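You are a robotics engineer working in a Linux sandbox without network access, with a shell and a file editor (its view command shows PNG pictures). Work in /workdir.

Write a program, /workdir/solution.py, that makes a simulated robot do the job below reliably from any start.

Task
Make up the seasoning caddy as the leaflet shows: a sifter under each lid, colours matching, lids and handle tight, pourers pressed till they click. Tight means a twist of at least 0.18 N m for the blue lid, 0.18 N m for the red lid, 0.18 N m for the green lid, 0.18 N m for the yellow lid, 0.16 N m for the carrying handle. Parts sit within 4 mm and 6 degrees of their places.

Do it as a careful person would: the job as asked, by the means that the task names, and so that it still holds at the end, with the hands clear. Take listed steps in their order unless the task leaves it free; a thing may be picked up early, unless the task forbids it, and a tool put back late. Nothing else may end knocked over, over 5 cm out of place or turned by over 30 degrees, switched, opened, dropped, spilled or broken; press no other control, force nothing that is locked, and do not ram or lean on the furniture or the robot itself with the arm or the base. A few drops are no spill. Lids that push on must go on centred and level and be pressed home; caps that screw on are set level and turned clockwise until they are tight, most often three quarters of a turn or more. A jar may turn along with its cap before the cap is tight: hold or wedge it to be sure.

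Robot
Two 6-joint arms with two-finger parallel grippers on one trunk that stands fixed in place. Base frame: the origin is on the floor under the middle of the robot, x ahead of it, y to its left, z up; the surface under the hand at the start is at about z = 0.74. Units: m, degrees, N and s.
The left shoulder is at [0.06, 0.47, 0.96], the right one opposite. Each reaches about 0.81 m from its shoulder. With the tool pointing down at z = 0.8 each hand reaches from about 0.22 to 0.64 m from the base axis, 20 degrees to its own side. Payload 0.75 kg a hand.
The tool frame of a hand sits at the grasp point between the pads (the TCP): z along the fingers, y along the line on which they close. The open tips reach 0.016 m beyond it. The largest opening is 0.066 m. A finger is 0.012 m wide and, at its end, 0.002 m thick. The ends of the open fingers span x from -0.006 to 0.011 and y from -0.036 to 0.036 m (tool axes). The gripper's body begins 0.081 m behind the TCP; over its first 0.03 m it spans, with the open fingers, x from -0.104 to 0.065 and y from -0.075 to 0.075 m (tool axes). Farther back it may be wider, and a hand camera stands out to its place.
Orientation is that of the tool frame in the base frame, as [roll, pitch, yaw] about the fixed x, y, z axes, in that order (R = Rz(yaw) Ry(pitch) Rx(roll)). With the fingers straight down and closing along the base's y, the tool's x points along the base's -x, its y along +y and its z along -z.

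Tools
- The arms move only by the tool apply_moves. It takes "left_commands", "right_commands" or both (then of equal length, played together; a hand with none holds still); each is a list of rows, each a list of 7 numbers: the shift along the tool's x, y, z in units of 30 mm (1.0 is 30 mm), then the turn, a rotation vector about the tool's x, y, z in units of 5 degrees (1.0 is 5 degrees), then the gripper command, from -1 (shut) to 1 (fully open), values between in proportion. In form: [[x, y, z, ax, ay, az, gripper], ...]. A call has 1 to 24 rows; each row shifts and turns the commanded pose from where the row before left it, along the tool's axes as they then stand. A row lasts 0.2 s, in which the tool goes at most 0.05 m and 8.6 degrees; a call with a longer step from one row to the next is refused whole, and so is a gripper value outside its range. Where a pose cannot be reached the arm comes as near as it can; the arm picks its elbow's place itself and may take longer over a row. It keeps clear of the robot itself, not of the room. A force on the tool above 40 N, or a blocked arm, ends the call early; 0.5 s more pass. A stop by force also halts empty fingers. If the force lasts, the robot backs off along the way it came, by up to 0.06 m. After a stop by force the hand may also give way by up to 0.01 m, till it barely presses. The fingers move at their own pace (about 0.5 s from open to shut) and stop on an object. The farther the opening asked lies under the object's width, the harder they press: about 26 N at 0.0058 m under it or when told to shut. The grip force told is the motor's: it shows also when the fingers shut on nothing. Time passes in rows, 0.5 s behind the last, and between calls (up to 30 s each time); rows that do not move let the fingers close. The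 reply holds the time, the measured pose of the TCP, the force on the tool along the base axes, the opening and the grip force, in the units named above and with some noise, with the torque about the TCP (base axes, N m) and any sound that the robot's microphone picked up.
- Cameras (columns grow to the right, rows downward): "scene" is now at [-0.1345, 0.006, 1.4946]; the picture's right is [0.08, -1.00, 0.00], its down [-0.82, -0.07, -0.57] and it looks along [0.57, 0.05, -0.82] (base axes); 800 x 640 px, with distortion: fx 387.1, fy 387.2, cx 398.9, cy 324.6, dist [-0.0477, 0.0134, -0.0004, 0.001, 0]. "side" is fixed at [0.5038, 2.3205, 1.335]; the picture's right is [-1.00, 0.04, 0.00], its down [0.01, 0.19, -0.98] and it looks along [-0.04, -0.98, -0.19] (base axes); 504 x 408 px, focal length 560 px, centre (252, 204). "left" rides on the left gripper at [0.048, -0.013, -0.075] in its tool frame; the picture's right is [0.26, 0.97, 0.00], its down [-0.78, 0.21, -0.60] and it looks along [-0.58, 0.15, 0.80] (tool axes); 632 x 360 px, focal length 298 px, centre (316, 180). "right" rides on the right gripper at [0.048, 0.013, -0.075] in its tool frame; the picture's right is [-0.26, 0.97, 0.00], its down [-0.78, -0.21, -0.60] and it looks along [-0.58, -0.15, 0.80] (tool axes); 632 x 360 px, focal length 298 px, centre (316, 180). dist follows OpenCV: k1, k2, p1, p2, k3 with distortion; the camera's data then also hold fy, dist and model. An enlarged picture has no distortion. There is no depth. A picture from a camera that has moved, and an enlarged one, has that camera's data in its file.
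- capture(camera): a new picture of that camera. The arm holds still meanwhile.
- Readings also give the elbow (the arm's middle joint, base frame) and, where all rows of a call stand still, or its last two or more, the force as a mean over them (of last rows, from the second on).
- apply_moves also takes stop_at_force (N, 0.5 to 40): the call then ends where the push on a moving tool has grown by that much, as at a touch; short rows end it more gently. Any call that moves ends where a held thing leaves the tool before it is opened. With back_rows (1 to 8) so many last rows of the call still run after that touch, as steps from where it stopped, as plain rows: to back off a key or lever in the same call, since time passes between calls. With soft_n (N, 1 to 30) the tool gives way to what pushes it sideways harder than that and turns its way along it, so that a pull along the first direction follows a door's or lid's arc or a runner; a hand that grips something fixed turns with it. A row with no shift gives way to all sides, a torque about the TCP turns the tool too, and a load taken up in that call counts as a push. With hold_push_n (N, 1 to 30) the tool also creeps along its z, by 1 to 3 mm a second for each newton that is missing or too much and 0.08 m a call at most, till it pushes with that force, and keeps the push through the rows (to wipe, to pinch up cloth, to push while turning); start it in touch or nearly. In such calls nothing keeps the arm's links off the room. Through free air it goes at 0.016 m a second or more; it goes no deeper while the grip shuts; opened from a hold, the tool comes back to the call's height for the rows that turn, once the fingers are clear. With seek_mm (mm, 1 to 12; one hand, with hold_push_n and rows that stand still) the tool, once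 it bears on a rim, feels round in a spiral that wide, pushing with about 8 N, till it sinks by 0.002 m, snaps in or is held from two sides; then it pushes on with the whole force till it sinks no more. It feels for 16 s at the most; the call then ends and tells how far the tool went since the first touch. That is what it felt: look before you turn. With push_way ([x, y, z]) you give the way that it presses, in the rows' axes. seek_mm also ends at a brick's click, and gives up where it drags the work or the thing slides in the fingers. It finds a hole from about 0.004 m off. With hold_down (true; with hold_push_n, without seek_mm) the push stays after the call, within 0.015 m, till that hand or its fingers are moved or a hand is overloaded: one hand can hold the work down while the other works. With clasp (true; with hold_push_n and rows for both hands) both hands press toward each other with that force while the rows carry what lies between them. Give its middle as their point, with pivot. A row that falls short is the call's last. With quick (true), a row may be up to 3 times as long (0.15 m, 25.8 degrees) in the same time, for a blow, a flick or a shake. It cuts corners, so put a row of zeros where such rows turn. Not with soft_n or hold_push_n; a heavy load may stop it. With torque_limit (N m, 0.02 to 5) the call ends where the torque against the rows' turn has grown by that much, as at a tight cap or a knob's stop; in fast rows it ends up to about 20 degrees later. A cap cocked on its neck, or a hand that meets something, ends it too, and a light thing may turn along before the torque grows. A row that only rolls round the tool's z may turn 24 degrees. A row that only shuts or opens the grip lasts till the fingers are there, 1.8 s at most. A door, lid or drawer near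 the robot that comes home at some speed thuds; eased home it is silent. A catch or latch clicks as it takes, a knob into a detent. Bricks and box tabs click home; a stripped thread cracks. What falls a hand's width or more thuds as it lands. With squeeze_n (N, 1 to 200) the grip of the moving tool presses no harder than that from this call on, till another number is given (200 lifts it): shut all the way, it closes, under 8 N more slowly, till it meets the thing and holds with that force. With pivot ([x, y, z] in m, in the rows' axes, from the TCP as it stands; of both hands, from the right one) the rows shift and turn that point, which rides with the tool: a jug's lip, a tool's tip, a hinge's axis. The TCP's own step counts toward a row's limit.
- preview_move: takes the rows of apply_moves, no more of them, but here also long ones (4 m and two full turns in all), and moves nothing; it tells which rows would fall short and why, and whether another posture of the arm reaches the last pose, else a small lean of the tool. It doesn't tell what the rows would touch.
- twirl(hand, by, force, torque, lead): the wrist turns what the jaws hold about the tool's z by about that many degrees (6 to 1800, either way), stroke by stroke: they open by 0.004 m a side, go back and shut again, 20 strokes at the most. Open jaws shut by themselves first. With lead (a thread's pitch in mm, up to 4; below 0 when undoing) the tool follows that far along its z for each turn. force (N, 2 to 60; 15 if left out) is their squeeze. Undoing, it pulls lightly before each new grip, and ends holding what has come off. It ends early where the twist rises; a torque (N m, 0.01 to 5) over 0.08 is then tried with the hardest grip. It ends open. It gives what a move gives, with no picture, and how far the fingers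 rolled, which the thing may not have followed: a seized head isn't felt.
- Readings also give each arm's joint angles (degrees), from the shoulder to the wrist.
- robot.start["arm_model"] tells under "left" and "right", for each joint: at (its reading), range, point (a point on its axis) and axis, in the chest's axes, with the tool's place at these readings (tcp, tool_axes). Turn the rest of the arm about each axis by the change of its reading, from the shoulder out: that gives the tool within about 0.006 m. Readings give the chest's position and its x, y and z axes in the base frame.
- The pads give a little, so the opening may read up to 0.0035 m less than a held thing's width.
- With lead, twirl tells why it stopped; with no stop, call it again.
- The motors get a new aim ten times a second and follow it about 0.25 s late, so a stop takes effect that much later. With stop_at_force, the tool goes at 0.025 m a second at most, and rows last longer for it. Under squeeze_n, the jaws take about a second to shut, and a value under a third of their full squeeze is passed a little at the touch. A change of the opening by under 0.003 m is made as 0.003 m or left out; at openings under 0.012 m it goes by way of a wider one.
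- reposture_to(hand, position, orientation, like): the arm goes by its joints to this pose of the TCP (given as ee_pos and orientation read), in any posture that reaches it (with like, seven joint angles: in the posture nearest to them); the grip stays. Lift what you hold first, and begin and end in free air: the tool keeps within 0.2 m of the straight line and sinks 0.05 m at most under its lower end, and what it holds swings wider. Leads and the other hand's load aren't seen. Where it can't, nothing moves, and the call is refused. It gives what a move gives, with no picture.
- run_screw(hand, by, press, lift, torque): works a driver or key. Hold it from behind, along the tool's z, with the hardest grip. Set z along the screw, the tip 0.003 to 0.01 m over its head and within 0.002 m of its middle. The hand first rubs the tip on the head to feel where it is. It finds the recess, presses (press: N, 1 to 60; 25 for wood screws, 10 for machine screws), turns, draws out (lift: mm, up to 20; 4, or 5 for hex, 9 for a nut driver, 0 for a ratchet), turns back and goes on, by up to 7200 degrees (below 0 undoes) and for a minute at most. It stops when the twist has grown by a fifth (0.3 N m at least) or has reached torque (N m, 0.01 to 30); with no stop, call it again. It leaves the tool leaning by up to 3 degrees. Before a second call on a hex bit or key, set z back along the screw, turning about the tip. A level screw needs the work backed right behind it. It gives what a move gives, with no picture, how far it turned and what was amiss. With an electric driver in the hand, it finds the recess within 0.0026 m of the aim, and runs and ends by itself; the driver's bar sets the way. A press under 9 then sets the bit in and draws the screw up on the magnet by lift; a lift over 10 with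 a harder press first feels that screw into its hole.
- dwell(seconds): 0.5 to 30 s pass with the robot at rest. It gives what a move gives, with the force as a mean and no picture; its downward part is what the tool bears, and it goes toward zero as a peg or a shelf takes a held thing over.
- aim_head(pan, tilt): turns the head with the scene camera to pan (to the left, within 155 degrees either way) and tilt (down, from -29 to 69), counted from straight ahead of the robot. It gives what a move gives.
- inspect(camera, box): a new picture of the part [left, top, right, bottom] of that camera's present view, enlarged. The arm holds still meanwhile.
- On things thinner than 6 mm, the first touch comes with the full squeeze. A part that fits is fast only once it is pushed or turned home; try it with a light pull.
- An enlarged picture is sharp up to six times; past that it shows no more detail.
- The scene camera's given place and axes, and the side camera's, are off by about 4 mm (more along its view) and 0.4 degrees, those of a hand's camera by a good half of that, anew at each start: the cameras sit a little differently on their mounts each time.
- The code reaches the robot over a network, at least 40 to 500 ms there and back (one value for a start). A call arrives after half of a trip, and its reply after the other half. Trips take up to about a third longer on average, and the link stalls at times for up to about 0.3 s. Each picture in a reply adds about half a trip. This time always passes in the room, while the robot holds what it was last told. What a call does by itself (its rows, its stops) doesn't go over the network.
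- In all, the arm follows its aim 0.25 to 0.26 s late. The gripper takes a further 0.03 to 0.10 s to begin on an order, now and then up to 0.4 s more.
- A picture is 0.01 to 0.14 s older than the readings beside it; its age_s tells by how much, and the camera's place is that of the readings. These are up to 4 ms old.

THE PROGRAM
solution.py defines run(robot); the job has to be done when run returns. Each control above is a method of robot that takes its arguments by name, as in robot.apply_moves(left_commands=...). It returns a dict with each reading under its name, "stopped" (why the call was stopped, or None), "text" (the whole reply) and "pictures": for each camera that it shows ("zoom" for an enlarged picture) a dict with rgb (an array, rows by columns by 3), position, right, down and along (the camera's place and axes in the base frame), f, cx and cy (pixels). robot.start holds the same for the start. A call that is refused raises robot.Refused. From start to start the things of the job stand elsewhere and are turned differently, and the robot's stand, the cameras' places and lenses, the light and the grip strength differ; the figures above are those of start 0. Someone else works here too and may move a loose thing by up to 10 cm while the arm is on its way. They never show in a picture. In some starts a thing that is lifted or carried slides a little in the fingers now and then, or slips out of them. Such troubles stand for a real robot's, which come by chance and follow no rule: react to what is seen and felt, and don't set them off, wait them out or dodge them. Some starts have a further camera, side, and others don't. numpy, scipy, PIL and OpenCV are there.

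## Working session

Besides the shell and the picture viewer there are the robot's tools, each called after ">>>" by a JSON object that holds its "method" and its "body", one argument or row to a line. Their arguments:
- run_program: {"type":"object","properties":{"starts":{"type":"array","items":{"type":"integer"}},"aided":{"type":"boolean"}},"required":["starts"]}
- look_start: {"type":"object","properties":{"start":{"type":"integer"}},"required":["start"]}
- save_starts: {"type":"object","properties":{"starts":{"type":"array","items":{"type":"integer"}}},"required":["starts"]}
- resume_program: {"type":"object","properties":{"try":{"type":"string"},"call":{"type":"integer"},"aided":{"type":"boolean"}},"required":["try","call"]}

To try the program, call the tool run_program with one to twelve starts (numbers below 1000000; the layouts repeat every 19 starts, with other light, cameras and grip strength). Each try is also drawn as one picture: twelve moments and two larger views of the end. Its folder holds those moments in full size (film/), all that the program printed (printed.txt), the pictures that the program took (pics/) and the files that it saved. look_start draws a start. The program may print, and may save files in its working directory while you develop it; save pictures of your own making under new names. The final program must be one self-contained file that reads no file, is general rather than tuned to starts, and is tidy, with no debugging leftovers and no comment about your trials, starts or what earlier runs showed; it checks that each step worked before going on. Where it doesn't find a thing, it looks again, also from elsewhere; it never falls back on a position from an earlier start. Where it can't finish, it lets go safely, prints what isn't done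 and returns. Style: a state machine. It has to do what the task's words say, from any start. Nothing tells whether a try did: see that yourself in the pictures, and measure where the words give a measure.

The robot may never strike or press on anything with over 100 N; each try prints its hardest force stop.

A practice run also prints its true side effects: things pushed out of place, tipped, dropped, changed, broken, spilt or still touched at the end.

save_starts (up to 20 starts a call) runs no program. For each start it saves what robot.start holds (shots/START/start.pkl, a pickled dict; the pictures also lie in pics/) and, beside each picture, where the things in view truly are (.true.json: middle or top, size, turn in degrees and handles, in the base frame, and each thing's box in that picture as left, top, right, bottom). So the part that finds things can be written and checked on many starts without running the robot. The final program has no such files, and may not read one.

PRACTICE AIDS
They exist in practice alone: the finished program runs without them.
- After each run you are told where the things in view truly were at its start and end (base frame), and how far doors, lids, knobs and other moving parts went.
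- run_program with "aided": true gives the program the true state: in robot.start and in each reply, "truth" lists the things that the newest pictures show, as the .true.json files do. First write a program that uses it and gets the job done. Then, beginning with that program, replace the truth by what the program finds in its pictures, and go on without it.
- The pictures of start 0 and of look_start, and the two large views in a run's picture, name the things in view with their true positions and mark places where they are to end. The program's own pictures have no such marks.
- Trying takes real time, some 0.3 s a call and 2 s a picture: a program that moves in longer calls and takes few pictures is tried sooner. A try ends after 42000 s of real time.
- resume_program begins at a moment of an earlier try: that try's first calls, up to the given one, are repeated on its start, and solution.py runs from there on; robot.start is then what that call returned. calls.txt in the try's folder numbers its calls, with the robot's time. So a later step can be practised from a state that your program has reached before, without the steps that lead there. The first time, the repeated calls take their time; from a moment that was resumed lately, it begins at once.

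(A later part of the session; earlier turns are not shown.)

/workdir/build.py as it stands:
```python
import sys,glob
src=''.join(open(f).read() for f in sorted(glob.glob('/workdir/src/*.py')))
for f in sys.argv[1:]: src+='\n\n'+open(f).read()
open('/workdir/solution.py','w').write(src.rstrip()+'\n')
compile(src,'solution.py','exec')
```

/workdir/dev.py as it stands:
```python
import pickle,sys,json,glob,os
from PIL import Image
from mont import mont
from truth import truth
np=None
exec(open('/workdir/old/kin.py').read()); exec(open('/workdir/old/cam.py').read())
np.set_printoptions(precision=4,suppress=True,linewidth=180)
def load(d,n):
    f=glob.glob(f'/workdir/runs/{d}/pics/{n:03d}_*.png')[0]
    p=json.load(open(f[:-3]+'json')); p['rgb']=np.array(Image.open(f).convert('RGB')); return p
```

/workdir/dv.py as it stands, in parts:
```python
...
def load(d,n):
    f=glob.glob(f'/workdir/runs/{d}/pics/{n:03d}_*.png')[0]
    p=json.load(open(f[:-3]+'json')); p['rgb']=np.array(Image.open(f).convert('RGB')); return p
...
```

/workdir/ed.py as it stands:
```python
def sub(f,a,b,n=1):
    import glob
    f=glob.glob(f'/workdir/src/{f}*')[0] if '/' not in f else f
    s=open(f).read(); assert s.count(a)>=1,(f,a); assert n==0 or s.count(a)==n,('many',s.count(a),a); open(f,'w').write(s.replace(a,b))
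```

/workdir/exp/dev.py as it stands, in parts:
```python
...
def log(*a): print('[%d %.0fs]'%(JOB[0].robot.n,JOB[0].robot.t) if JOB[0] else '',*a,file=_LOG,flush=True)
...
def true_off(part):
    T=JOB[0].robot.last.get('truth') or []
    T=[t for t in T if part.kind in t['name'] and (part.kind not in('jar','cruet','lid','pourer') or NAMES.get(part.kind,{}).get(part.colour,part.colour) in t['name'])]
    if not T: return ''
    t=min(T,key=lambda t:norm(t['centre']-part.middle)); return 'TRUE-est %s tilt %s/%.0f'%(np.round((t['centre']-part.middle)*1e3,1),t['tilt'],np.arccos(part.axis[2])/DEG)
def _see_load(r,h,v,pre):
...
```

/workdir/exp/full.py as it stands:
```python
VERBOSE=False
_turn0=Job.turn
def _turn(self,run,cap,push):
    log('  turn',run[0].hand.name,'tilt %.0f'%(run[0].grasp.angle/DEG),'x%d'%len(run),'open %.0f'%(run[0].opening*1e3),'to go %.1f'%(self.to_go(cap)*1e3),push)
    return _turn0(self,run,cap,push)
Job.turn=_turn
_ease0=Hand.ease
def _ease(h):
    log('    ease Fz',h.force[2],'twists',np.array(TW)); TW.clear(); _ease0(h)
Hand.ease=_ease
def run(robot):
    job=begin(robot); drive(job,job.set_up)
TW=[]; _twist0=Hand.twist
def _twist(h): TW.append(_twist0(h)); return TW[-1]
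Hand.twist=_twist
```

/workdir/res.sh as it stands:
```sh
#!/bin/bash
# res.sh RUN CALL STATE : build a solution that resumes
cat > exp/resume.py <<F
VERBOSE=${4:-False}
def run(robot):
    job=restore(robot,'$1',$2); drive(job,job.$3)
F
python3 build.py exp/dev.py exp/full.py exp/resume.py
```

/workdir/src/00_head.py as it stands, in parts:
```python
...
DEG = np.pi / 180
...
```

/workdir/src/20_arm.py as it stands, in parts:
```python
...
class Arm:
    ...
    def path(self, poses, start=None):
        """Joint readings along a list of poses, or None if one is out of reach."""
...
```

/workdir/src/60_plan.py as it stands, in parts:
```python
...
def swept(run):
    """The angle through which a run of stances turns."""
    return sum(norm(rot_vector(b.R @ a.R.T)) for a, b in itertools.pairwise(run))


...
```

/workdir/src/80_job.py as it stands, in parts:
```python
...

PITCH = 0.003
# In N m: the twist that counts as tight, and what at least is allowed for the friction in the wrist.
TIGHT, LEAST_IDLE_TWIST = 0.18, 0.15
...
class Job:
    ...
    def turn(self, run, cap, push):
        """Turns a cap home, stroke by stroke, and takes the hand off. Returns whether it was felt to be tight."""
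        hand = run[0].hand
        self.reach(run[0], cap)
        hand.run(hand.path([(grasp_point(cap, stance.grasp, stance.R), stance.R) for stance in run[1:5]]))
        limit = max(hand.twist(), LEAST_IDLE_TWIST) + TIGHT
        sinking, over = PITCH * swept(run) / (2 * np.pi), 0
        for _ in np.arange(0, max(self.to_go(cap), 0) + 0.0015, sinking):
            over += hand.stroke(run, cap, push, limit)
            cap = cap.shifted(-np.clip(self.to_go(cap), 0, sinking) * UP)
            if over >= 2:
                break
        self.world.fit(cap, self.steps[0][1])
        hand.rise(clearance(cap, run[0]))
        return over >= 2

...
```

```bash
cd /workdir && cat src/30_view*; ls runs | tail -8; tail -40 runs/042*/dev.log
```

```text
# ---------------------------------------------------------------- pictures

class View:
    """A picture with its camera's place p and axes R (right, down, along)."""

    def __init__(self, picture, pose=None, gain=(1, 1, 1)):
        self.raw = np.asarray(picture["rgb"])
        self.rgb = self.raw.astype(np.float32) * np.float32(gain)
        self.size = np.array(self.raw.shape[1::-1])
        self.focal = np.array([picture["f"], picture.get("fy", picture["f"])], float)
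        self.centre = np.array([picture["cx"], picture["cy"]], float) - 0.5
        self.dist = picture.get("dist")
        u, _, vt = np.linalg.svd(np.array([picture["right"], picture["down"], picture["along"]], float).T)
        self.p, self.R = pose or (np.array(picture["position"], float), u @ vt)
        self.hidden = np.zeros(self.raw.shape[:2], np.float32)

    def moved(self, x, about):
        """The same picture, its camera turned by x[:3] about a point and shifted by x[3:]."""
        view, turn = copy.copy(self), rot(x[:3])
        view.p, view.R = about + turn @ (self.p - about) + x[3:], turn @ self.R
        return view

    def project(self, points):
        d = (np.asarray(points, float) - self.p) @ self.R
        n = d[..., :2] / np.maximum(d[..., 2:], 1e-3)
        if self.dist is not None:
            k1, k2, p1, p2, k3 = self.dist
            x, y = n[..., 0], n[..., 1]
            r2 = np.minimum(x * x + y * y, 4.0)
            g = 1 + r2 * (k1 + r2 * (k2 + r2 * k3))
            n = np.stack([x * g + 2 * p1 * x * y + p2 * (r2 + 2 * x * x),
                          y * g + 2 * p2 * x * y + p1 * (r2 + 2 * y * y)], -1)
        return n * self.focal + self.centre

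    def ray(self, pixels):
        n = (np.asarray(pixels, float) - self.centre) / self.focal
        if self.dist is not None:
            n = cv2.undistortPoints(n.reshape(-1, 1, 2), np.eye(3), np.array(self.dist, float)).reshape(n.shape)
        return np.concatenate([n, np.ones_like(n[..., :1])], -1) @ self.R.T

    def on_level(self, pixels, z):
        """The points at height z that these pixels show."""
        d = self.ray(pixels)
        return self.p + d * ((z - self.p[2]) / d[..., 2])[..., None]

    def scale(self, point):
        """Pixels to the metre at this point."""
        return self.focal[0] / max((point - self.p) @ self.R[:, 2], 0.02)

    def shows(self, pixels, margin=2):
        inside = np.all((pixels > margin) & (pixels < self.size - 1 - margin), -1)
        return inside & (sample(self.hidden, pixels) < 0.01)

    def without(self, parts):
        """The same view with these parts, and what lies behind them, marked as unseen."""
        view = copy.copy(self)
        view.hidden = self.hidden.copy()
        for part in parts:
            part.hide_in(view)
        return view

    def hide(self, points, grow=0):
        """Marks what lies behind the convex hull of these points as unseen."""
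        points = points[(points - self.p) @ self.R[:, 2] > 0.01]
        if len(points) < 3:
            return
        pixels = np.clip(self.project(points), -5000, 5000).astype(np.int32)
        hull = cv2.convexHull(pixels)
        cv2.fillConvexPoly(self.hidden, hull, 1.0)
        if grow:
            cv2.polylines(self.hidden, [hull], True, 1.0, 2 * int(grow) + 1)


def sample(image, pixels):
    """The image's values at these pixels, interpolated."""
    pixels = np.asarray(pixels, np.float32)
    shape = pixels.shape[:-1]
    count = int(np.prod(shape))
    flat = np.zeros((-(-max(count, 1) // 1024) * 1024, 2), np.float32)
    flat[:count] = pixels.reshape(-1, 2)
    out = cv2.remap(image, flat.reshape(-1, 1024, 2), None, cv2.INTER_LINEAR, borderMode=cv2.BORDER_REPLICATE)
    return out.reshape(len(flat), -1)[:count].reshape(shape + image.shape[2:])


def blur(image, sigma):
    return cv2.GaussianBlur(image, (0, 0), sigma)


def chroma(rgb):
    """Colour apart from brightness: red against green, and yellow against blue."""
    r, g, b = np.moveaxis(np.asarray(rgb, np.float32), -1, 0)
    total = r + g + b + 30
    return np.stack([(r - g) / total, (0.5 * (r + g) - b) / total], -1)


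def level_grid(low, high, z, cell):
    """Points of a level rectangle, x down its rows and y along them."""
    x, y = np.meshgrid(np.arange(low[0], high[0], cell), np.arange(low[1], high[1], cell), indexing="ij")
    return np.stack([x, y, np.full_like(x, z)], -1)


def edge_normals(view, points, inward, along):
    """Unit steps in the picture across edges that run along `along`, to the side of inward."""
    start = view.project(points)
    normal = unit(view.project(points + 1e-4 * along) - start)[:, ::-1] * [1, -1]
    return normal * np.where(np.sum((view.project(points + 1e-4 * inward) - start) * normal, 1) < 0, -1, 1)[:, None]


def trace(view, points, inward, along, reach, colour):
    """Looks for an edge across each point, within reach pixels.

    The edges run along `along`, and inward points to the side that has this colour.
    Returns the pixels found, the edges' normals, which points found an edge and which were in sight.
    """
    start, normal = view.project(points), edge_normals(view, points, inward, along)
    tangent = normal[:, ::-1] * [1, -1]
    steps = np.arange(-np.ceil(reach) - 3, np.ceil(reach) + 3.01, 0.5)
    grid = start[:, None] + normal[:, None] * steps[:, None]
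    colours = sum(sample(view.rgb, grid + k * tangent[:, None]) for k in (-1.5, -0.5, 0.5, 1.5)) / 4
    colours = cv2.GaussianBlur(colours, (7, 1), 1.2, sigmaY=0.01)
    slope = norm(colours[:, 6:-4] - colours[:, 4:-6])
    steps = steps[5:-5]
    score = slope * np.exp(-0.5 * (steps / reach) ** 2) * outline_rating(colour, colours[:, 10:], colours[:, :-10])
    score[:, [0, -1]] = 0
    score[:, 1:-1] *= (slope[:, 1:-1] >= slope[:, 2:]) & (slope[:, 1:-1] >= slope[:, :-2])
    rows, best = np.arange(len(points)), np.clip(score.argmax(1), 1, len(steps) - 2)
    a, b, c = (slope[rows, best + k] for k in (-1, 0, 1))
    shift = np.clip(0.25 * (a - c) / np.minimum(a - 2 * b + c, -1e-6), -0.25, 0.25)
    found = start + normal * (steps[best] + shift)[:, None]
    seen = view.shows(start) & view.shows(found + 2 * normal) & view.shows(found - 2 * normal)
    return found, normal, seen & (score[rows, best] > 2.5), seen


def misfit(view, points, found, normal):
    """How many pixels each point lies off the edge that was found for it."""
    return np.sum((view.project(points) - found) * normal, 1)


# ---------------------------------------------------------------- colours and outlines

PAINT = {"blue": (55, 95, 170), "red": (180, 55, 50), "green": (65, 135, 80), "yellow": (210, 175, 55),
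         "orange": (200, 110, 45), "wood": (160, 125, 75)}
# The faintest tint that is taken for each paint: the warm ones must stand out from the bamboo.
FAINTEST = {"blue": 0.07, "red": 0.08, "green": 0.04, "yellow": 0.09, "orange": 0.11, "wood": 0.06}
BAMBOO = np.array([165.0, 143.0, 111.0])
ROOM_GREY = np.array([112.0, 115.0, 118.0])
# The contrast that is put down for an edge out of sight.
UNSEEN = 0.25


def likeness(rgb, colour):
    """How much these pixels look like a colour, from 0 to 1."""
    tint, light = chroma(rgb), np.mean(rgb, -1)
    if colour == "bamboo":
        off = (tint - chroma(BAMBOO)) / np.float32([0.035, 0.04])
        return np.exp(-0.5 * np.sum(off * off, -1) ** 1.5)
    if colour in PAINT:
        own = chroma(PAINT[colour])
        along, across = tint @ unit(own), tint @ unit(own[::-1] * [1, -1])
        strength = np.clip(along / FAINTEST[colour] - 1, 0, 1)
        return np.float32(strength * np.exp(-0.5 * (np.arctan2(across, along) / (13 * DEG)) ** 4))
    grey = np.clip((0.1 - norm(tint)) / 0.04, 0, 1)
    return np.float32(grey * np.clip((95 - light) / 30, 0, 1) if colour == "black" else grey)


def outline_rating(colour, inner, outer):
    """How well the colours on both sides of an edge suit the outline of a piece of this colour."""
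    own = likeness(inner, colour)
    if colour in PAINT:
        return own * (1.15 - likeness(outer, colour))
    if colour == "white":
        return own * (np.min(inner, -1) > np.min(outer, -1))
    if colour == "black":
        return own * (np.mean(inner, -1) < np.mean(outer, -1))
    if colour == "steel":
        return 0.6 + 0.4 * own
    if colour == "cream":
        yellower = np.clip((chroma(inner) - chroma(outer))[..., 1] / 0.02, 0, 1)
        return own * (yellower + (np.mean(inner, -1) > np.mean(outer, -1))) / 2
    return own


class Outlined:
    """A thing that is made out by its edges.

    Its edges(eye) lists what an eye sees of them, as (points, way into the piece, way along the edge, colour).
    """

    def trace(self, view, reach):
        """Its edge points that a view shows, with the pixels and normals found, and how many were in sight."""
        results, seen = [(np.zeros((0, 3)), np.zeros((0, 2)), np.zeros((0, 2)))], 0
        for points, inward, along, colour in self.edges(view.p):
            found, normal, good, in_sight = trace(view, points, inward, along, reach, colour)
            results.append((points[good], found[good], normal[good]))
            seen += in_sight.sum()
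        return (*(np.concatenate(column) for column in zip(*results)), seen)

    def in_sight(self, view):
        """How many of its edge points lie where a view could show them."""
        return sum(view.shows(view.project(group[0])).sum() for group in self.edges(view.p))

    def plainness(self, view):
        """How plainly a view shows its outline just where it is (0 to 1)."""
        return self.contrast(view, np.zeros((1, 3)), min(0.0015, 2.5 / view.scale(self.p)))[0]

    def clarity(self, view):
        """Like plainness, but for just those of its edges that are in sight."""
        count = sum(len(group[0]) for group in self.edges(view.p))
        return UNSEEN + (self.plainness(view) - UNSEEN) * count / (self.in_sight(view) + 8)

    def contrast(self, view, shifts, width, stride=1):
        """How plainly a view shows its outline, this wide, with the thing moved by each of these shifts (0 to 1)."""
        total, count = np.zeros(len(shifts)), 0
        for *group, colour in self.edges(view.p):
            points, inward, along = (column[::stride] for column in group)
            pixels = view.project(points + shifts[:, None])
            across = max(1.5, width * view.scale(points[0])) * edge_normals(view, points, inward, along)
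            inner, outer = (sample(view.rgb, pixels + way * across) for way in (1, -1))
            plain = np.minimum(norm(inner - outer) / 35, 1) * np.minimum(outline_rating(colour, inner, outer), 1)
            total += np.where(view.shows(pixels), plain, UNSEEN).sum(1)
            count += len(points)
        return total / max(count, 1)


def search(view, poses, reach, step, stride=1, plane=np.eye(3)):
    """The best match in a view among these poses of a thing, and its contrast.

    Each pose is shifted within reach along the first two axes of plane.
    """
    reach = np.broadcast_to(reach, 2)
    shifts = level_grid(-reach, reach + 1e-6, 0, step).reshape(-1, 3) @ plane.T
    scores = np.array([pose.contrast(view, shifts, 0.8 * step, stride) for pose in poses])
    k, j = np.unravel_index(scores.argmax(), scores.shape)
    return poses[k].shifted(shifts[j]), scores[k, j]
035_start7
036_start7
037_start7
038_start7
039_start7
040_start7
041_start7
042_start7
[1541 2569s] checkpoint fetch handle
[1544 2577s]   refind handle [ 1.88  1.55 -0.66] turn 5 plain 0.88 TRUE-est [-6.9 -2.5 -1.2] tilt 88/89
[1546 2580s]     move right err [-1.68 -0.19 -0.77] F [-6.  -2.   1.8] 
[1547 2581s]     move right err [ 1.3  -0.13  0.93] F [-11.2  -2.7   3.6] 
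[1548 2582s]     move right err [-1.96 -0.4  -2.45] F [-14.9  -3.5   2.7] 
[1549 2583s]     move right err [ 0.03 -0.06 -1.65] F [10.2  3.1 -5.5] 
[1551 2586s] checkpoint place handle
[1554 2595s]   load handle shift [0.74 1.97 3.49] axis [-0.52 -0.85 -1.42] clar 0.67 w 32.4 TRUE-est [-5.   0.4  2.7] tilt 2/2 
[1555 2596s]     move right err [-0.64  1.1   2.68] F [ 0.2 -0.3  1.5] foot z 40.8
[1556 2596s]   load handle shift [ 0.04  0.05 -0.05] axis [0. 0. 0.] clar 0.68 w 32.4 TRUE-est [-4.2  0.3  2.1] tilt 1/1 
[1557 2597s]     move right err [-0.71 -0.04  1.42] F [-2.7 -8.6  2.4] foot z 35.5
[1558 2599s]     move right err [-0.68 -0.63  0.04] F [ -2.9 -10.    5.2] foot z 18.1
[1562 2603s]   seated handle [-0.18 -0.3  -1.91] [-0.06 -0.12] plain 0.54 TRUE-est [-4.4  0.3  1.9] tilt 0/0
[1562 2603s] checkpoint screw handle
[1568 2623s]   seated handle [ 0.22  0.43 -2.01] [ 0.09 -0.19] plain 0.67 TRUE-est [-4.5  0.3  2. ] tilt 0/0
[1568 2623s]   turn left tilt 0 x45 open 50 to go 3.0 9.0
[1570 2626s]     move left err [ 0.13 -0.52  0.05] F [ 0.2 -0.8  2.4] 
[1571 2628s]     move left err [ 0.07 -0.42 -0.04] F [ 0.1 -1.7  4. ] 
[1574 2632s]     move left err [ 0.06 -0.1  -0.46] F [ 7.  -6.5  1.7] 
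[1592 2654s]     ease Fz 1.0 twists [0.15 0.14 0.14 0.15 0.12 0.11 0.14 0.18 0.16 0.14 0.15 0.13 0.17 0.15 0.11 0.18 0.15 0.15]
[1597 2667s]     move left err [ 1.06 -0.21 -0.1 ] F [-9.1  9.2 -2.3] 
[1598 2668s]     move left err [ 0.56  0.38 -0.1 ] F [ 0.8 -0.8 -0.2] 
[1616 2691s]     ease Fz 9.8 twists [0.16 0.16 0.11 0.16 0.16 0.16 0.12 0.14 0.14 0.18 0.14 0.1  0.14 0.18 0.13 0.15 0.1 ]
[1623 2710s]   seated handle [-0.16  0.73  0.45] [ 0.05 -0.18] plain 0.60 TRUE-est [-4.5  0.   2.5] tilt 0/0
[1623 2710s]   turn left tilt 0 x45 open 50 to go 0.5 13.0
[1625 2712s]     move left err [ 0.37 -0.01  1.55] F [ 0.7 -1.6  3.9] 
[1626 2714s]     move left err [ 0.22 -0.21  1.37] F [ 0.8 -2.3  3.5] 
[1629 2718s]     move left err [-0.49 -0.39 -0.15] F [ 10.1 -10.2  -0.3] 
[1647 2740s]     ease Fz 10.2 twists [0.12 0.11 0.18 0.14 0.17 0.14 0.2  0.12 0.15 0.11 0.15 0.16 0.2  0.13 0.13 0.12 0.12 0.14]
[1654 2759s]   seated handle [-0.49  0.51 -0.58] [ 0.06 -0.18] plain 0.63 TRUE-est [-4.1 -0.1  2.6] tilt 0/0
[1654 2759s] TROUBLE screw handle it does not come tight
```

```bash
cd /workdir && python3 - <<'E'
import json,glob
for f in ['shots/1/pics/000_scene.true.json','shots/0/pics/000_scene.true.json']:
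    try: T=json.load(open(f))
    except Exception as e: print(e); continue
    T=T if isinstance(T,list) else T.get('things',T)
    for t in T:
        if any(k in t['name'] for k in('handle','caddy','stud','stand')): print(t)
E
ls shots | head -30; ls runs/042*/ | head -50; tail -5 runs/042*/calls.txt
```

```text
{'name': 'bamboo caddy', 'centre': [0.452, 0.16, 0.761], 'size': [0.3, 0.15, 0.042], 'yaw': -177.0, 'tilt': 0, 'foot_top_z': [0.74, 0.782], 'box': [342, 228, 433, 348]}
{'name': 'bamboo caddy', 'centre': [0.448, -0.01, 0.761], 'size': [0.3, 0.15, 0.042], 'yaw': -170.0, 'tilt': 0, 'foot_top_z': [0.74, 0.782], 'box': [391, 257, 468, 365]}
0
1
10
11
12
13
14
15
16
17
18
2
3
4
5
6
7
8
9
calls.txt
ck_1541.pkl
ck_1551.pkl
ck_1562.pkl
dev.log
film
film.png
follow.pkl
k_1554_load.pkl
k_1556_load.pkl
pics
printed.txt
solution.py
v_1544_refind.jpg
v_1554_load.jpg
v_1556_load.jpg
v_1562_seated.jpg
v_1568_seated.jpg
v_1623_seated.jpg
v_1654_seated.jpg
1650 2743.2 s apply_moves
1651 2748.9 s apply_moves
1652 2754.4 s apply_moves
1653 2759.3 s apply_moves
1654 2759.5 s capture
```

```bash
cd /workdir && grep -l -i handle shots/*/pics/*.true.json | head -3; grep -h -i -A0 -o '"name": "[^"]*handle[^}]*}' shots/*/pics/*.true.json | head -20; python3 - <<'E'
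import json,glob
for f in sorted(glob.glob('/workdir/shots/*/pics/*.true.json')):
    T=json.load(open(f))
    T=T if isinstance(T,list) else T.get('things',T)
    for t in T:
        if 'handle' in t['name']: print(f[15:],t)
E
```

```text
(no output)
```

```bash
cd /workdir && ls shots/1 shots/1/pics; python3 - <<'E'
import pickle,glob
for f in sorted(glob.glob('/workdir/runs/02[67]*/log.pkl'))[:19]:
    d=pickle.load(open(f,'rb'))
    for t in d['truth']:
        if 'handle' in t['name']: print(f[14:25],t)
E
```

```text
shots/1:
pics
start.pkl

shots/1/pics:
000_left.json
000_left.png
000_left.true.json
000_right.json
000_right.png
000_right.true.json
000_scene.json
000_scene.png
000_scene.true.json
000_side.json
000_side.png
000_side.true.json
```

```bash
cd /workdir && ls runs/026* -d | head -3; ls runs/026_start19; python3 - <<'E'
import pickle,glob
fs=sorted(glob.glob('/workdir/runs/02[67]*/log.pkl'))
print(len(fs))
d=pickle.load(open(fs[1],'rb'))
print(d.keys())
for k in d:
    if isinstance(d[k],dict) and 'truth' in d[k]:
        for t in d[k]['truth']:
            if 'handle' in t['name']: print(k,t)
print([t['name'] for t in d['truth']] if d['truth'] else None)
E
```

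```text
runs/026_start19
runs/026_start20
runs/026_start21
calls.txt
film
film.png
log.pkl
pics
printed.txt
solution.py
19
dict_keys(['start', 'scene', 'truth', 'middle', 'left', 'right'])
['bamboo caddy', 'salt jar', 'sifter', 'chilli jar', 'sifter', 'pepper jar', 'sifter', 'cumin jar', 'sifter', 'soy cruet', 'vinegar cruet', 'toothpick holder', 'blue lid', 'red lid', 'green lid', 'yellow lid']
```

```bash
cd /workdir && python3 - <<'E'
from ed import sub
sub('80','PITCH = 0.003\n','PITCH = {"lid": 0.003, "handle": 0.00125}\n')
sub('80','sinking, over = PITCH * swept(run)','sinking, over = PITCH[cap.kind] * swept(run)')
sub('exp/dev.py',"return 'TRUE-est %s tilt %s/%.0f'%(np.round((t['centre']-part.middle)*1e3,1),t['tilt'],np.arccos(part.axis[2])/DEG)","return 'TRUE-est %s tilt %s/%.0f'%(np.round((t['centre']-part.middle)*1e3,1),t['tilt'],np.arccos(part.axis[2])/DEG)+(' %s %s'%(t.get('size'),t.get('foot_top_z')) if part.kind=='handle' else '')")
E
./res.sh 039_start7 1541 fetch False
```

```text
(no output)
```

>>> {"method": "resume_program", "body": {
  "try": "039_start7",
  "call": 1541,
  "aided": true
}}

```text
start 7: the program ran to its end; ended at 2826 s after 155 calls; force stops 0; side effects: none; picture: runs/043_start7/film.png
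truly, at the start (base frame, m): bamboo caddy middle [0.496, 0.026, 0.761], turned 75.0 degrees; salt jar middle [0.535, 0.276, 0.779], turned -168.0 degrees; sifter middle [0.343, -0.161, 0.745], turned -121.0 degrees; chilli jar middle [0.448, 0.425, 0.779], turned -90.0 degrees; sifter middle [0.422, -0.295, 0.749], turned 136.0 degrees; pepper jar middle [0.457, 0.335, 0.779], turned 171.0 degrees; sifter middle [0.645, -0.308, 0.749], turned -98.0 degrees; cumin jar middle [0.538, 0.425, 0.779], turned -90.0 degrees; sifter middle [0.481, -0.249, 0.749], turned -89.0 degrees; soy cruet middle [0.628, 0.34, 0.796], turned -90.0 degrees; vinegar cruet middle [0.608, 0.418, 0.796], turned -142.0 degrees; toothpick holder middle [0.604, 0.274, 0.774], turned -71.0 degrees; blue lid middle [0.538, -0.215, 0.755], turned -90.0 degrees; red lid middle [0.623, -0.385, 0.755], turned -90.0 degrees; green lid middle [0.525, -0.401, 0.755], turned 106.0 degrees; yellow lid middle [0.56, -0.284, 0.755], turned 12.0 degrees
truly, at the end (base frame, m): bamboo caddy middle [0.432, 0.082, 0.761], turned -4.0 degrees; salt jar middle [0.321, 0.052, 0.787], turned -123.0 degrees; chilli jar middle [0.394, 0.047, 0.787], turned 69.0 degrees; pepper jar middle [0.464, 0.042, 0.787], turned -12.0 degrees; cumin jar middle [0.538, 0.036, 0.787], turned -91.0 degrees; soy cruet middle [0.326, 0.129, 0.804], turned -120.0 degrees; vinegar cruet middle [0.542, 0.113, 0.804], turned -172.0 degrees; toothpick holder middle [0.485, 0.118, 0.782], turned -61.0 degrees; blue lid middle [0.321, 0.052, 0.818], turned -9.0 degrees; red lid middle [0.394, 0.047, 0.818], turned 121.0 degrees; green lid middle [0.464, 0.042, 0.818], turned 21.0 degrees; yellow lid middle [0.538, 0.036, 0.818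], turned 73.0 degrees; black pourer middle [0.326, 0.129, 0.867], turned 40.0 degrees; orange pourer middle [0.542, 0.113, 0.867], turned 123.0 degrees; carrying handle middle [0.422, 0.113, 0.841], turned 162.0 degrees
handle: done
The caddy is made up.
```

```bash
cd /workdir; cat runs/043*/dev.log | grep -v 'move '; cat runs/043*/printed.txt
```

```text
[1541 2569s] checkpoint fetch handle
[1544 2577s]   refind handle [ 1.88  1.55 -0.66] turn 5 plain 0.88 TRUE-est [-6.9 -2.5 -1.2] tilt 88/89 [0.034, 0.034, 0.146] [0.737, 0.782]
[1549 2584s] checkpoint place handle
[1552 2593s]   load handle shift [0.69 1.82 3.28] axis [-0.49 -0.76 -1.33] clar 0.66 w 32.4 TRUE-est [-4.4 -0.   1.9] tilt 2/2 [0.034, 0.034, 0.146] [0.798, 0.945] 
[1554 2594s]   load handle shift [-0.17  0.08 -0.41] axis [ 0.07 -0.02  0.18] clar 0.65 w 32.4 TRUE-est [-4.6 -0.3  1.8] tilt 1/1 [0.034, 0.034, 0.146] [0.791, 0.938] 
[1563 2603s]   seated handle [-0.03  0.52 -1.95] [-0.05 -0.13] plain 0.54 TRUE-est [-4.5  0.5  2. ] tilt 0/0 [0.034, 0.034, 0.146] [0.773, 0.919]
[1563 2603s] checkpoint screw handle
[1569 2624s]   seated handle [ 0.09  0.15 -2.09] [ 0.07 -0.16] plain 0.66 TRUE-est [-4.7  0.6  2.1] tilt 0/0 [0.034, 0.034, 0.146] [0.773, 0.919]
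[1569 2624s]   turn left tilt 0 x45 open 50 to go 2.9 9.0
[1593 2654s]     ease Fz 5.5 twists [0.12 0.11 0.16 0.13 0.11 0.16 0.17 0.16 0.1  0.15 0.12 0.17 0.16 0.12 0.17 0.14 0.12 0.12]
[1616 2690s]     ease Fz 7.5 twists [0.14 0.16 0.14 0.13 0.14 0.16 0.13 0.18 0.13 0.15 0.14 0.16 0.14 0.13 0.15 0.17 0.15]
[1640 2727s]     ease Fz 3.5 twists [0.12 0.13 0.15 0.13 0.15 0.11 0.15 0.14 0.12 0.16 0.15 0.09 0.17 0.16 0.16 0.21 0.17]
[1664 2765s]     ease Fz 6.1 twists [0.14 0.11 0.11 0.16 0.13 0.15 0.12 0.11 0.12 0.14 0.07 0.13 0.12 0.13 0.12 0.19 0.14]
[1671 2784s]   seated handle [-0.45  0.82 -1.79] [ 0.06 -0.16] plain 0.65 TRUE-est [-4.4  0.2  2.8] tilt 0/0 [0.034, 0.034, 0.146] [0.769, 0.915]
[1671 2784s]   turn left tilt 0 x45 open 50 to go -1.8 13.0
[1687 2805s]     ease Fz 8.6 twists [0.14 0.18 0.18 0.15 0.11 0.16 0.41 0.54]
[1693 2817s]   seated handle [-0.44  0.7  -0.4 ] [ 0.07 -0.19] plain 0.63 TRUE-est [-4.1 -0.1  2.2] tilt 0/0 [0.034, 0.034, 0.146] [0.768, 0.914]
[1696 2826s] checkpoint finish clearing the hands
handle: done
The caddy is made up.
```

View /workdir/runs/043_start7/film.png

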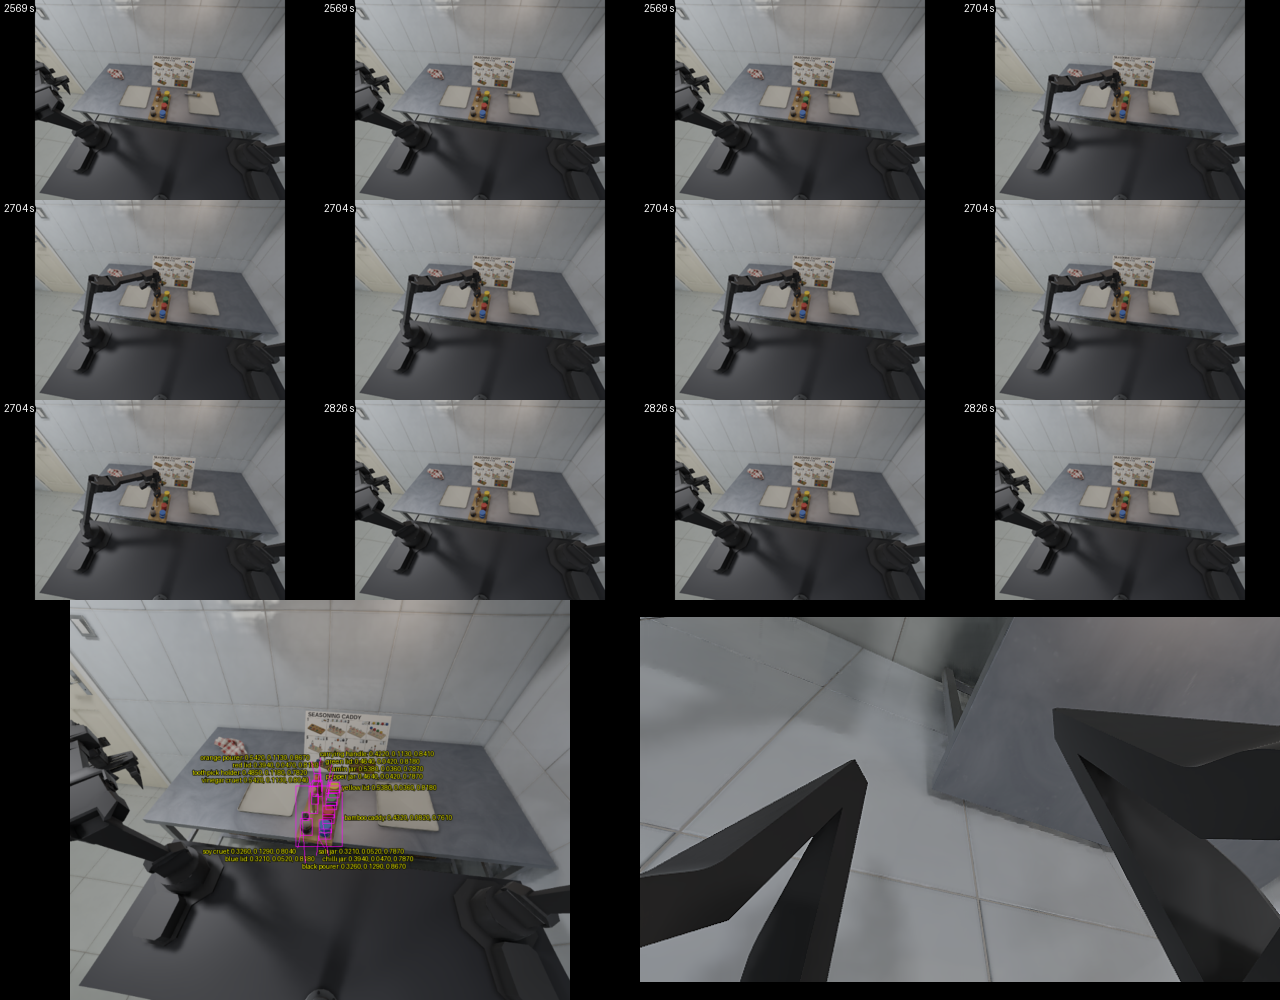

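```bash
cd /workdir; ls -l --time-style=full-iso runs/043*/ | awk '{print $7,$9}' | sort | head -40; ls -l --time-style=full-iso runs/039*/ | awk '{print $7,$9}' | sort | sed -n '1,4p;$p'; for r in 036 037 038 039; do ls -l --time-style=full-iso runs/$r*/ck_* | awk '{print $7,$9}' | sort | sed -n '1p;$p'; done
```

```text
 
00:00:00.000000000 calls.txt
00:00:00.000000000 film.png
00:52:05.135361011 solution.py
00:52:07.014479597 ck_1541.pkl
00:52:12.978479848 v_1544_refind.jpg
00:52:18.282480072 ck_1549.pkl
00:52:26.885865768 k_1552_load.pkl
00:52:26.936320434 v_1552_load.jpg
00:52:28.459817174 k_1554_load.pkl
00:52:28.507435908 v_1554_load.jpg
00:52:38.059756371 v_1563_seated.jpg
00:52:38.060484811 ck_1563.pkl
00:52:50.088650234 v_1569_seated.jpg
00:57:01.522492019 v_1671_seated.jpg
00:57:35.974207255 pics
00:57:36.034439849 v_1693_seated.jpg
00:57:39.650493627 follow.pkl
00:57:40.074493645 ck_1696.pkl
00:57:40.074493645 dev.log
00:57:40.074493645 printed.txt
00:58:31.366495808 film
 
00:00:00.000000000 calls.txt
00:00:00.000000000 film.png
23:15:58.889110643 solution.py
23:40:03.786297250 film
22:06:02.954059329 runs/037_start7/ck_304.pkl
22:27:39.818114029 runs/037_start7/ck_944.pkl
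22:54:30.998181986 runs/038_start7/ck_886.pkl
23:11:22.835290725 runs/038_start7/ck_1378.pkl
23:32:00.406276862 runs/039_start7/ck_1382.pkl
23:39:07.685083947 runs/039_start7/ck_1710.pklls: cannot access 'runs/036*/ck_*': No such file or directory
```

```bash
cd /workdir && python3 - <<'E'
import re,os,glob
for r in ['037','038','039']:
    d=glob.glob(f'runs/{r}*')[0]; last=None
    for l in open(d+'/dev.log'):
        m=re.match(r'\[(\d+) (\d+)s\] checkpoint (.*)',l)
        if m:
            n,t,name=int(m[1]),int(m[2]),m[3]; rt=os.path.getmtime(f'{d}/ck_{n}.pkl')
            if last: print(r,'%-40s calls %4d robot %4d real %4d'%(last[2],n-last[0],t-last[1],rt-last[3]))
            last=(n,t,name,rt)
E
nproc; free -g; ps aux --sort=-%cpu | head -5
```

```text
037 tighten blue lid                         calls   77 robot  123 real  177
037 fetch red lid                            calls   11 robot   17 real   20
037 place red lid                            calls   24 robot   27 real   34
037 screw red lid                            calls   68 robot  176 real  195
037 tighten red lid                          calls  134 robot  191 real  310
037 recover red lid                          calls    7 robot   12 real    8
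037 screw red lid                            calls   23 robot   51 real   47
037 tighten red lid                          calls  161 robot  226 real  274
037 recover red lid                          calls    8 robot   14 real    9
037 screw red lid                            calls   17 robot   45 real   45
037 tighten red lid                          calls   52 robot   89 real   98
037 fetch green lid                          calls    3 robot    9 real    4
037 recover green lid                        calls    8 robot   12 real    8
037 fetch green lid                          calls    3 robot    9 real    5
037 recover green lid                        calls    8 robot   13 real    8
037 fetch green lid                          calls    3 robot    9 real    5
037 recover green lid                        calls    8 robot   13 real    9
037 fetch green lid                          calls    3 robot    9 real    5
037 recover green lid                        calls    8 robot   12 real    8
037 fetch green lid                          calls    3 robot    8 real    5
037 recover green lid                        calls    8 robot   12 real    8
037 fetch green lid                          calls    3 robot    9 real    5
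038 fetch green lid                          calls    6 robot   14 real   10
038 recover green lid                        calls    8 robot   12 real    8
038 fetch green lid                          calls   11 robot   17 real   10
038 place green lid                          calls    5 robot    9 real    9
038 recover green lid                        calls   11 robot   20 real   17
038 fetch green lid                          calls    9 robot   15 real   10
038 place green lid                          calls   10 robot   15 real   14
038 screw green lid                          calls   97 robot  152 real  213
038 tighten green lid                        calls   38 robot   70 real   79
038 recover green lid                        calls    7 robot   12 real    8
038 screw green lid                          calls   41 robot   65 real   75
038 tighten green lid                        calls   45 robot   83 real  119
038 fetch yellow lid                         calls    9 robot   16 real    9
038 place yellow lid                         calls   10 robot   13 real   16
038 screw yellow lid                         calls  143 robot  208 real  292
038 tighten yellow lid                       calls   42 robot   82 real  115
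039 fetch black cruet                        calls    7 robot   15 real    8
039 place black cruet                        calls   17 robot   22 real   18
039 fetch orange cruet                       calls    7 robot   13 real    7
039 place orange cruet                       calls   18 robot   24 real   20
039 fetch black pourer                       calls    8 robot   14 real    8
039 place black pourer                       calls   18 robot   26 real   24
039 press black pourer                       calls   19 robot   26 real   20
039 fetch orange pourer                      calls    8 robot   12 real    7
039 place orange pourer                      calls   14 robot   19 real   17
039 press orange pourer                      calls   19 robot   26 real   23
039 fetch holder                             calls    9 robot   16 real    9
039 place holder                             calls   15 robot   21 real   16
039 fetch handle                             calls    8 robot   16 real    9
039 place handle                             calls    3 robot   11 real    9
039 recover handle                           calls   16 robot   30 real   20
039 fetch handle                             calls   10 robot   16 real   10
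039 place handle                             calls    3 robot   11 real   10
039 recover handle                           calls   16 robot   29 real   24
039 fetch handle                             calls   10 robot   17 real   11
039 place handle                             calls    3 robot    9 real    8
039 recover handle                           calls   18 robot   28 real   25
039 fetch handle                             calls   11 robot   19 real   11
039 place handle                             calls   14 robot   25 real   26
039 recover handle                           calls   11 robot   16 real   14
039 fetch handle                             calls    9 robot   18 real   11
039 place handle                             calls    3 robot    8 real    7
039 recover handle                           calls   15 robot   24 real   18
039 fetch handle                             calls    8 robot   14 real    9
039 place handle                             calls   11 robot   17 real   15
2
               total        used        free      shared  buff/cache   available
Mem:               3           0           3           0           0           3
Swap:              0           0           0
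USER       PID %CPU %MEM    VSZ   RSS TTY      STAT START   TIME COMMAND
root         1  0.2  0.3  66212 13820 ?        S<Ll Jan01   1:10 /process_api --firecracker-init --addr 0.0.0.0:2024 --max-ws-buffer-size 32768 --block-local-connections --log-vsock-port 5002 --control-vsock-port 5001 --listen-vsock-port 2024 --tcp-readiness-only --auth-required
root      6320  0.1  0.0      0     0 ?        I    Jan01   0:16 [kdamond.0]
root        15  0.0  0.0      0     0 ?        I    Jan01   0:02 [rcu_preempt]
```

```bash
cd /workdir && grep -v 'move ' runs/038*/dev.log | awk '/fetch yellow lid/{p=1} p' | cut -c1-200 | head -50; grep -c . runs/038*/calls.txt; head -120 runs/038*/calls.txt | awk '{print $1,$2,$4}' | tr '\n' ';' | cut -c1-2500
```

```text
[1174 2014s] checkpoint fetch yellow lid
[1175 2021s] TEXT ['stops so far: 1, the hardest at 40 N']
[1176 2022s] TEXT ['stops so far: 1, the hardest at 40 N']
[1177 2022s]   refind yellow lid [ 0.53  0.01 -0.1 ] turn 0 plain 0.99
[1178 2024s] TEXT ['stops so far: 1, the hardest at 40 N']
[1179 2025s] TEXT ['stops so far: 1, the hardest at 40 N']
[1180 2026s] TEXT ['stops so far: 1, the hardest at 40 N']
[1181 2027s] TEXT ['stops so far: 1, the hardest at 40 N']
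[1182 2029s] TEXT ['stops so far: 1, the hardest at 40 N']
[1183 2030s] TEXT ['stops so far: 1, the hardest at 40 N']
[1183 2030s] checkpoint place yellow lid
[1184 2034s] TEXT ['stops so far: 1, the hardest at 40 N']
[1185 2034s]   load yellow lid shift [-0.35  0.08  0.13] axis [ 0.34  0.12 -0.28] plain 0.73 w 45.3 
[1186 2036s] TEXT ['stops so far: 1, the hardest at 40 N']
[1187 2036s]   load yellow lid shift [ 0.01  0.   -0.03] axis [-0.05 -0.01  0.04] plain 0.73 w 45.3 
[1188 2037s] TEXT ['stops so far: 1, the hardest at 40 N']
[1189 2039s] TEXT ['stops so far: 1, the hardest at 40 N']
[1190 2040s] TEXT ['stops so far: 1, the hardest at 40 N']
[1191 2041s] TEXT ['stops so far: 1, the hardest at 40 N']
[1192 2043s] TEXT ['stops so far: 1, the hardest at 40 N']
[1193 2043s]   seated yellow lid [-0.22  0.58 -0.07] [-0.41  0.07] plain 0.92
[1193 2043s] checkpoint screw yellow lid
[1194 2050s] TEXT ['stops so far: 1, the hardest at 40 N']
[1195 2053s] TEXT ['stops so far: 1, the hardest at 40 N']
[1196 2059s] TEXT ['stops so far: 1, the hardest at 40 N']
[1197 2062s] TEXT ['stops so far: 1, the hardest at 40 N']
[1198 2062s]   seated yellow lid [-0.05  1.06  0.48] [-0.19 -0.1 ] plain 0.98
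[1198 2062s]   turn left tilt 30 x14 open 63 to go 6.9 9.0
[1199 2064s] TEXT ['stops so far: 1, the hardest at 40 N']
[1200 2065s] TEXT ['stops so far: 1, the hardest at 40 N']
[1201 2066s] TEXT ['stops so far: 1, the hardest at 40 N']
[1202 2067s] TEXT ['stops so far: 1, the hardest at 40 N']
[1203 2068s] TEXT ['stops so far: 1, the hardest at 40 N']
[1204 2069s] TEXT ['stops so far: 1, the hardest at 40 N']
[1205 2070s] TEXT ['stops so far: 1, the hardest at 40 N']
[1206 2072s] TEXT ['stops so far: 1, the hardest at 40 N']
[1207 2073s] TEXT ['stops so far: 1, the hardest at 40 N']
[1208 2074s] TEXT ['stops so far: 1, the hardest at 40 N']
[1209 2076s] TEXT ['stops so far: 1, the hardest at 40 N']
[1210 2077s] TEXT ['stops so far: 1, the hardest at 40 N']
[1211 2079s] TEXT ['stops so far: 1, the hardest at 40 N']
[1212 2080s] TEXT ['stops so far: 1, the hardest at 40 N']
[1213 2081s] TEXT ['stops so far: 1, the hardest at 40 N']
[1214 2082s] TEXT ['stops so far: 1, the hardest at 40 N']
[1214 2082s]     ease Fz 14.6 twists [ 0.04  0.01  0.03 -0.08 -0.04 -0.01]
[1215 2083s] TEXT ['stops so far: 1, the hardest at 40 N']
[1216 2084s] TEXT ['stops so far: 1, the hardest at 40 N']
[1217 2088s] TEXT ['stops so far: 1, the hardest at 40 N']
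[1218 2088s] TEXT ['stops so far: 1, the hardest at 40 N']
[1219 2089s] TEXT ['stops so far: 1, the hardest at 40 N']
1378
1 3.0 reposture_to;2 5.9 reposture_to;3 7.2 aim_head;4 7.3 capture;5 7.9 inspect;6 8.2 inspect;7 8.6 inspect;8 9.3 inspect;9 9.6 inspect;10 9.8 inspect;11 20.5 apply_moves;12 20.7 capture;13 23.0 apply_moves;14 23.2 capture;15 26.3 apply_moves;16 26.5 capture;17 30.0 apply_moves;18 30.2 capture;19 33.7 apply_moves;20 33.9 capture;21 38.0 apply_moves;22 38.2 capture;23 43.9 apply_moves;24 48.3 apply_moves;25 48.5 capture;26 51.6 apply_moves;27 51.8 capture;28 57.5 apply_moves;29 60.2 apply_moves;30 66.0 apply_moves;31 66.9 apply_moves;32 67.1 capture;33 70.0 apply_moves;34 70.2 capture;35 73.8 apply_moves;36 74.0 capture;37 77.3 apply_moves;38 77.5 capture;39 79.8 apply_moves;40 79.9 capture;41 83.6 apply_moves;42 83.8 capture;43 88.7 apply_moves;44 88.9 capture;45 91.0 apply_moves;46 91.2 capture;47 97.1 apply_moves;48 100.4 apply_moves;49 100.6 inspect;50 100.9 inspect;51 107.6 apply_moves;52 110.9 apply_moves;53 111.1 capture;54 112.1 apply_moves;55 113.6 apply_moves;56 114.7 apply_moves;57 118.6 apply_moves;58 119.5 apply_moves;59 120.6 apply_moves;60 126.2 apply_moves;61 128.9 apply_moves;62 129.1 inspect;63 129.4 inspect;64 129.7 inspect;65 130.0 inspect;66 136.6 apply_moves;67 136.8 capture;68 137.9 apply_moves;69 139.0 apply_moves;70 140.3 apply_moves;71 141.9 apply_moves;72 143.0 apply_moves;73 146.7 apply_moves;74 146.9 capture;75 148.2 apply_moves;76 148.4 capture;77 149.4 apply_moves;78 151.1 apply_moves;79 152.2 apply_moves;80 153.7 apply_moves;81 154.8 apply_moves;82 155.0 capture;83 160.7 apply_moves;84 162.8 apply_moves;85 163.0 inspect;86 163.3 inspect;87 168.8 apply_moves;88 168.9 capture;89 170.1 apply_moves;90 171.2 apply_moves;91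 172.5 apply_moves;92 174.1 apply_moves;93 175.2 apply_moves;94 179.9 apply_moves;95 180.1 capture;96 181.2 apply_moves;97 181.3 capture;98 182.4 apply_moves;99 184.1 apply_moves;100 185.2 apply_moves;101 186.6 apply_moves;102 187.7 apply_moves;103 187.8 capture;104 193.6 apply_moves;105 195.9 apply_moves;106 196.1 inspect;107 196.4 inspect;108 202.2 apply_moves;109 202.4 capture;110 203.7 apply_moves;111 204.8 apply_moves;112 206.1 apply_moves;113 207.7 apply_moves;114 208.9 apply_moves;115 212.2 apply_moves;116 212.4 capture;117 213.5 apply_moves;118 213.7 capture;119 214.7 apply_moves;120 216.4 apply_moves;
```

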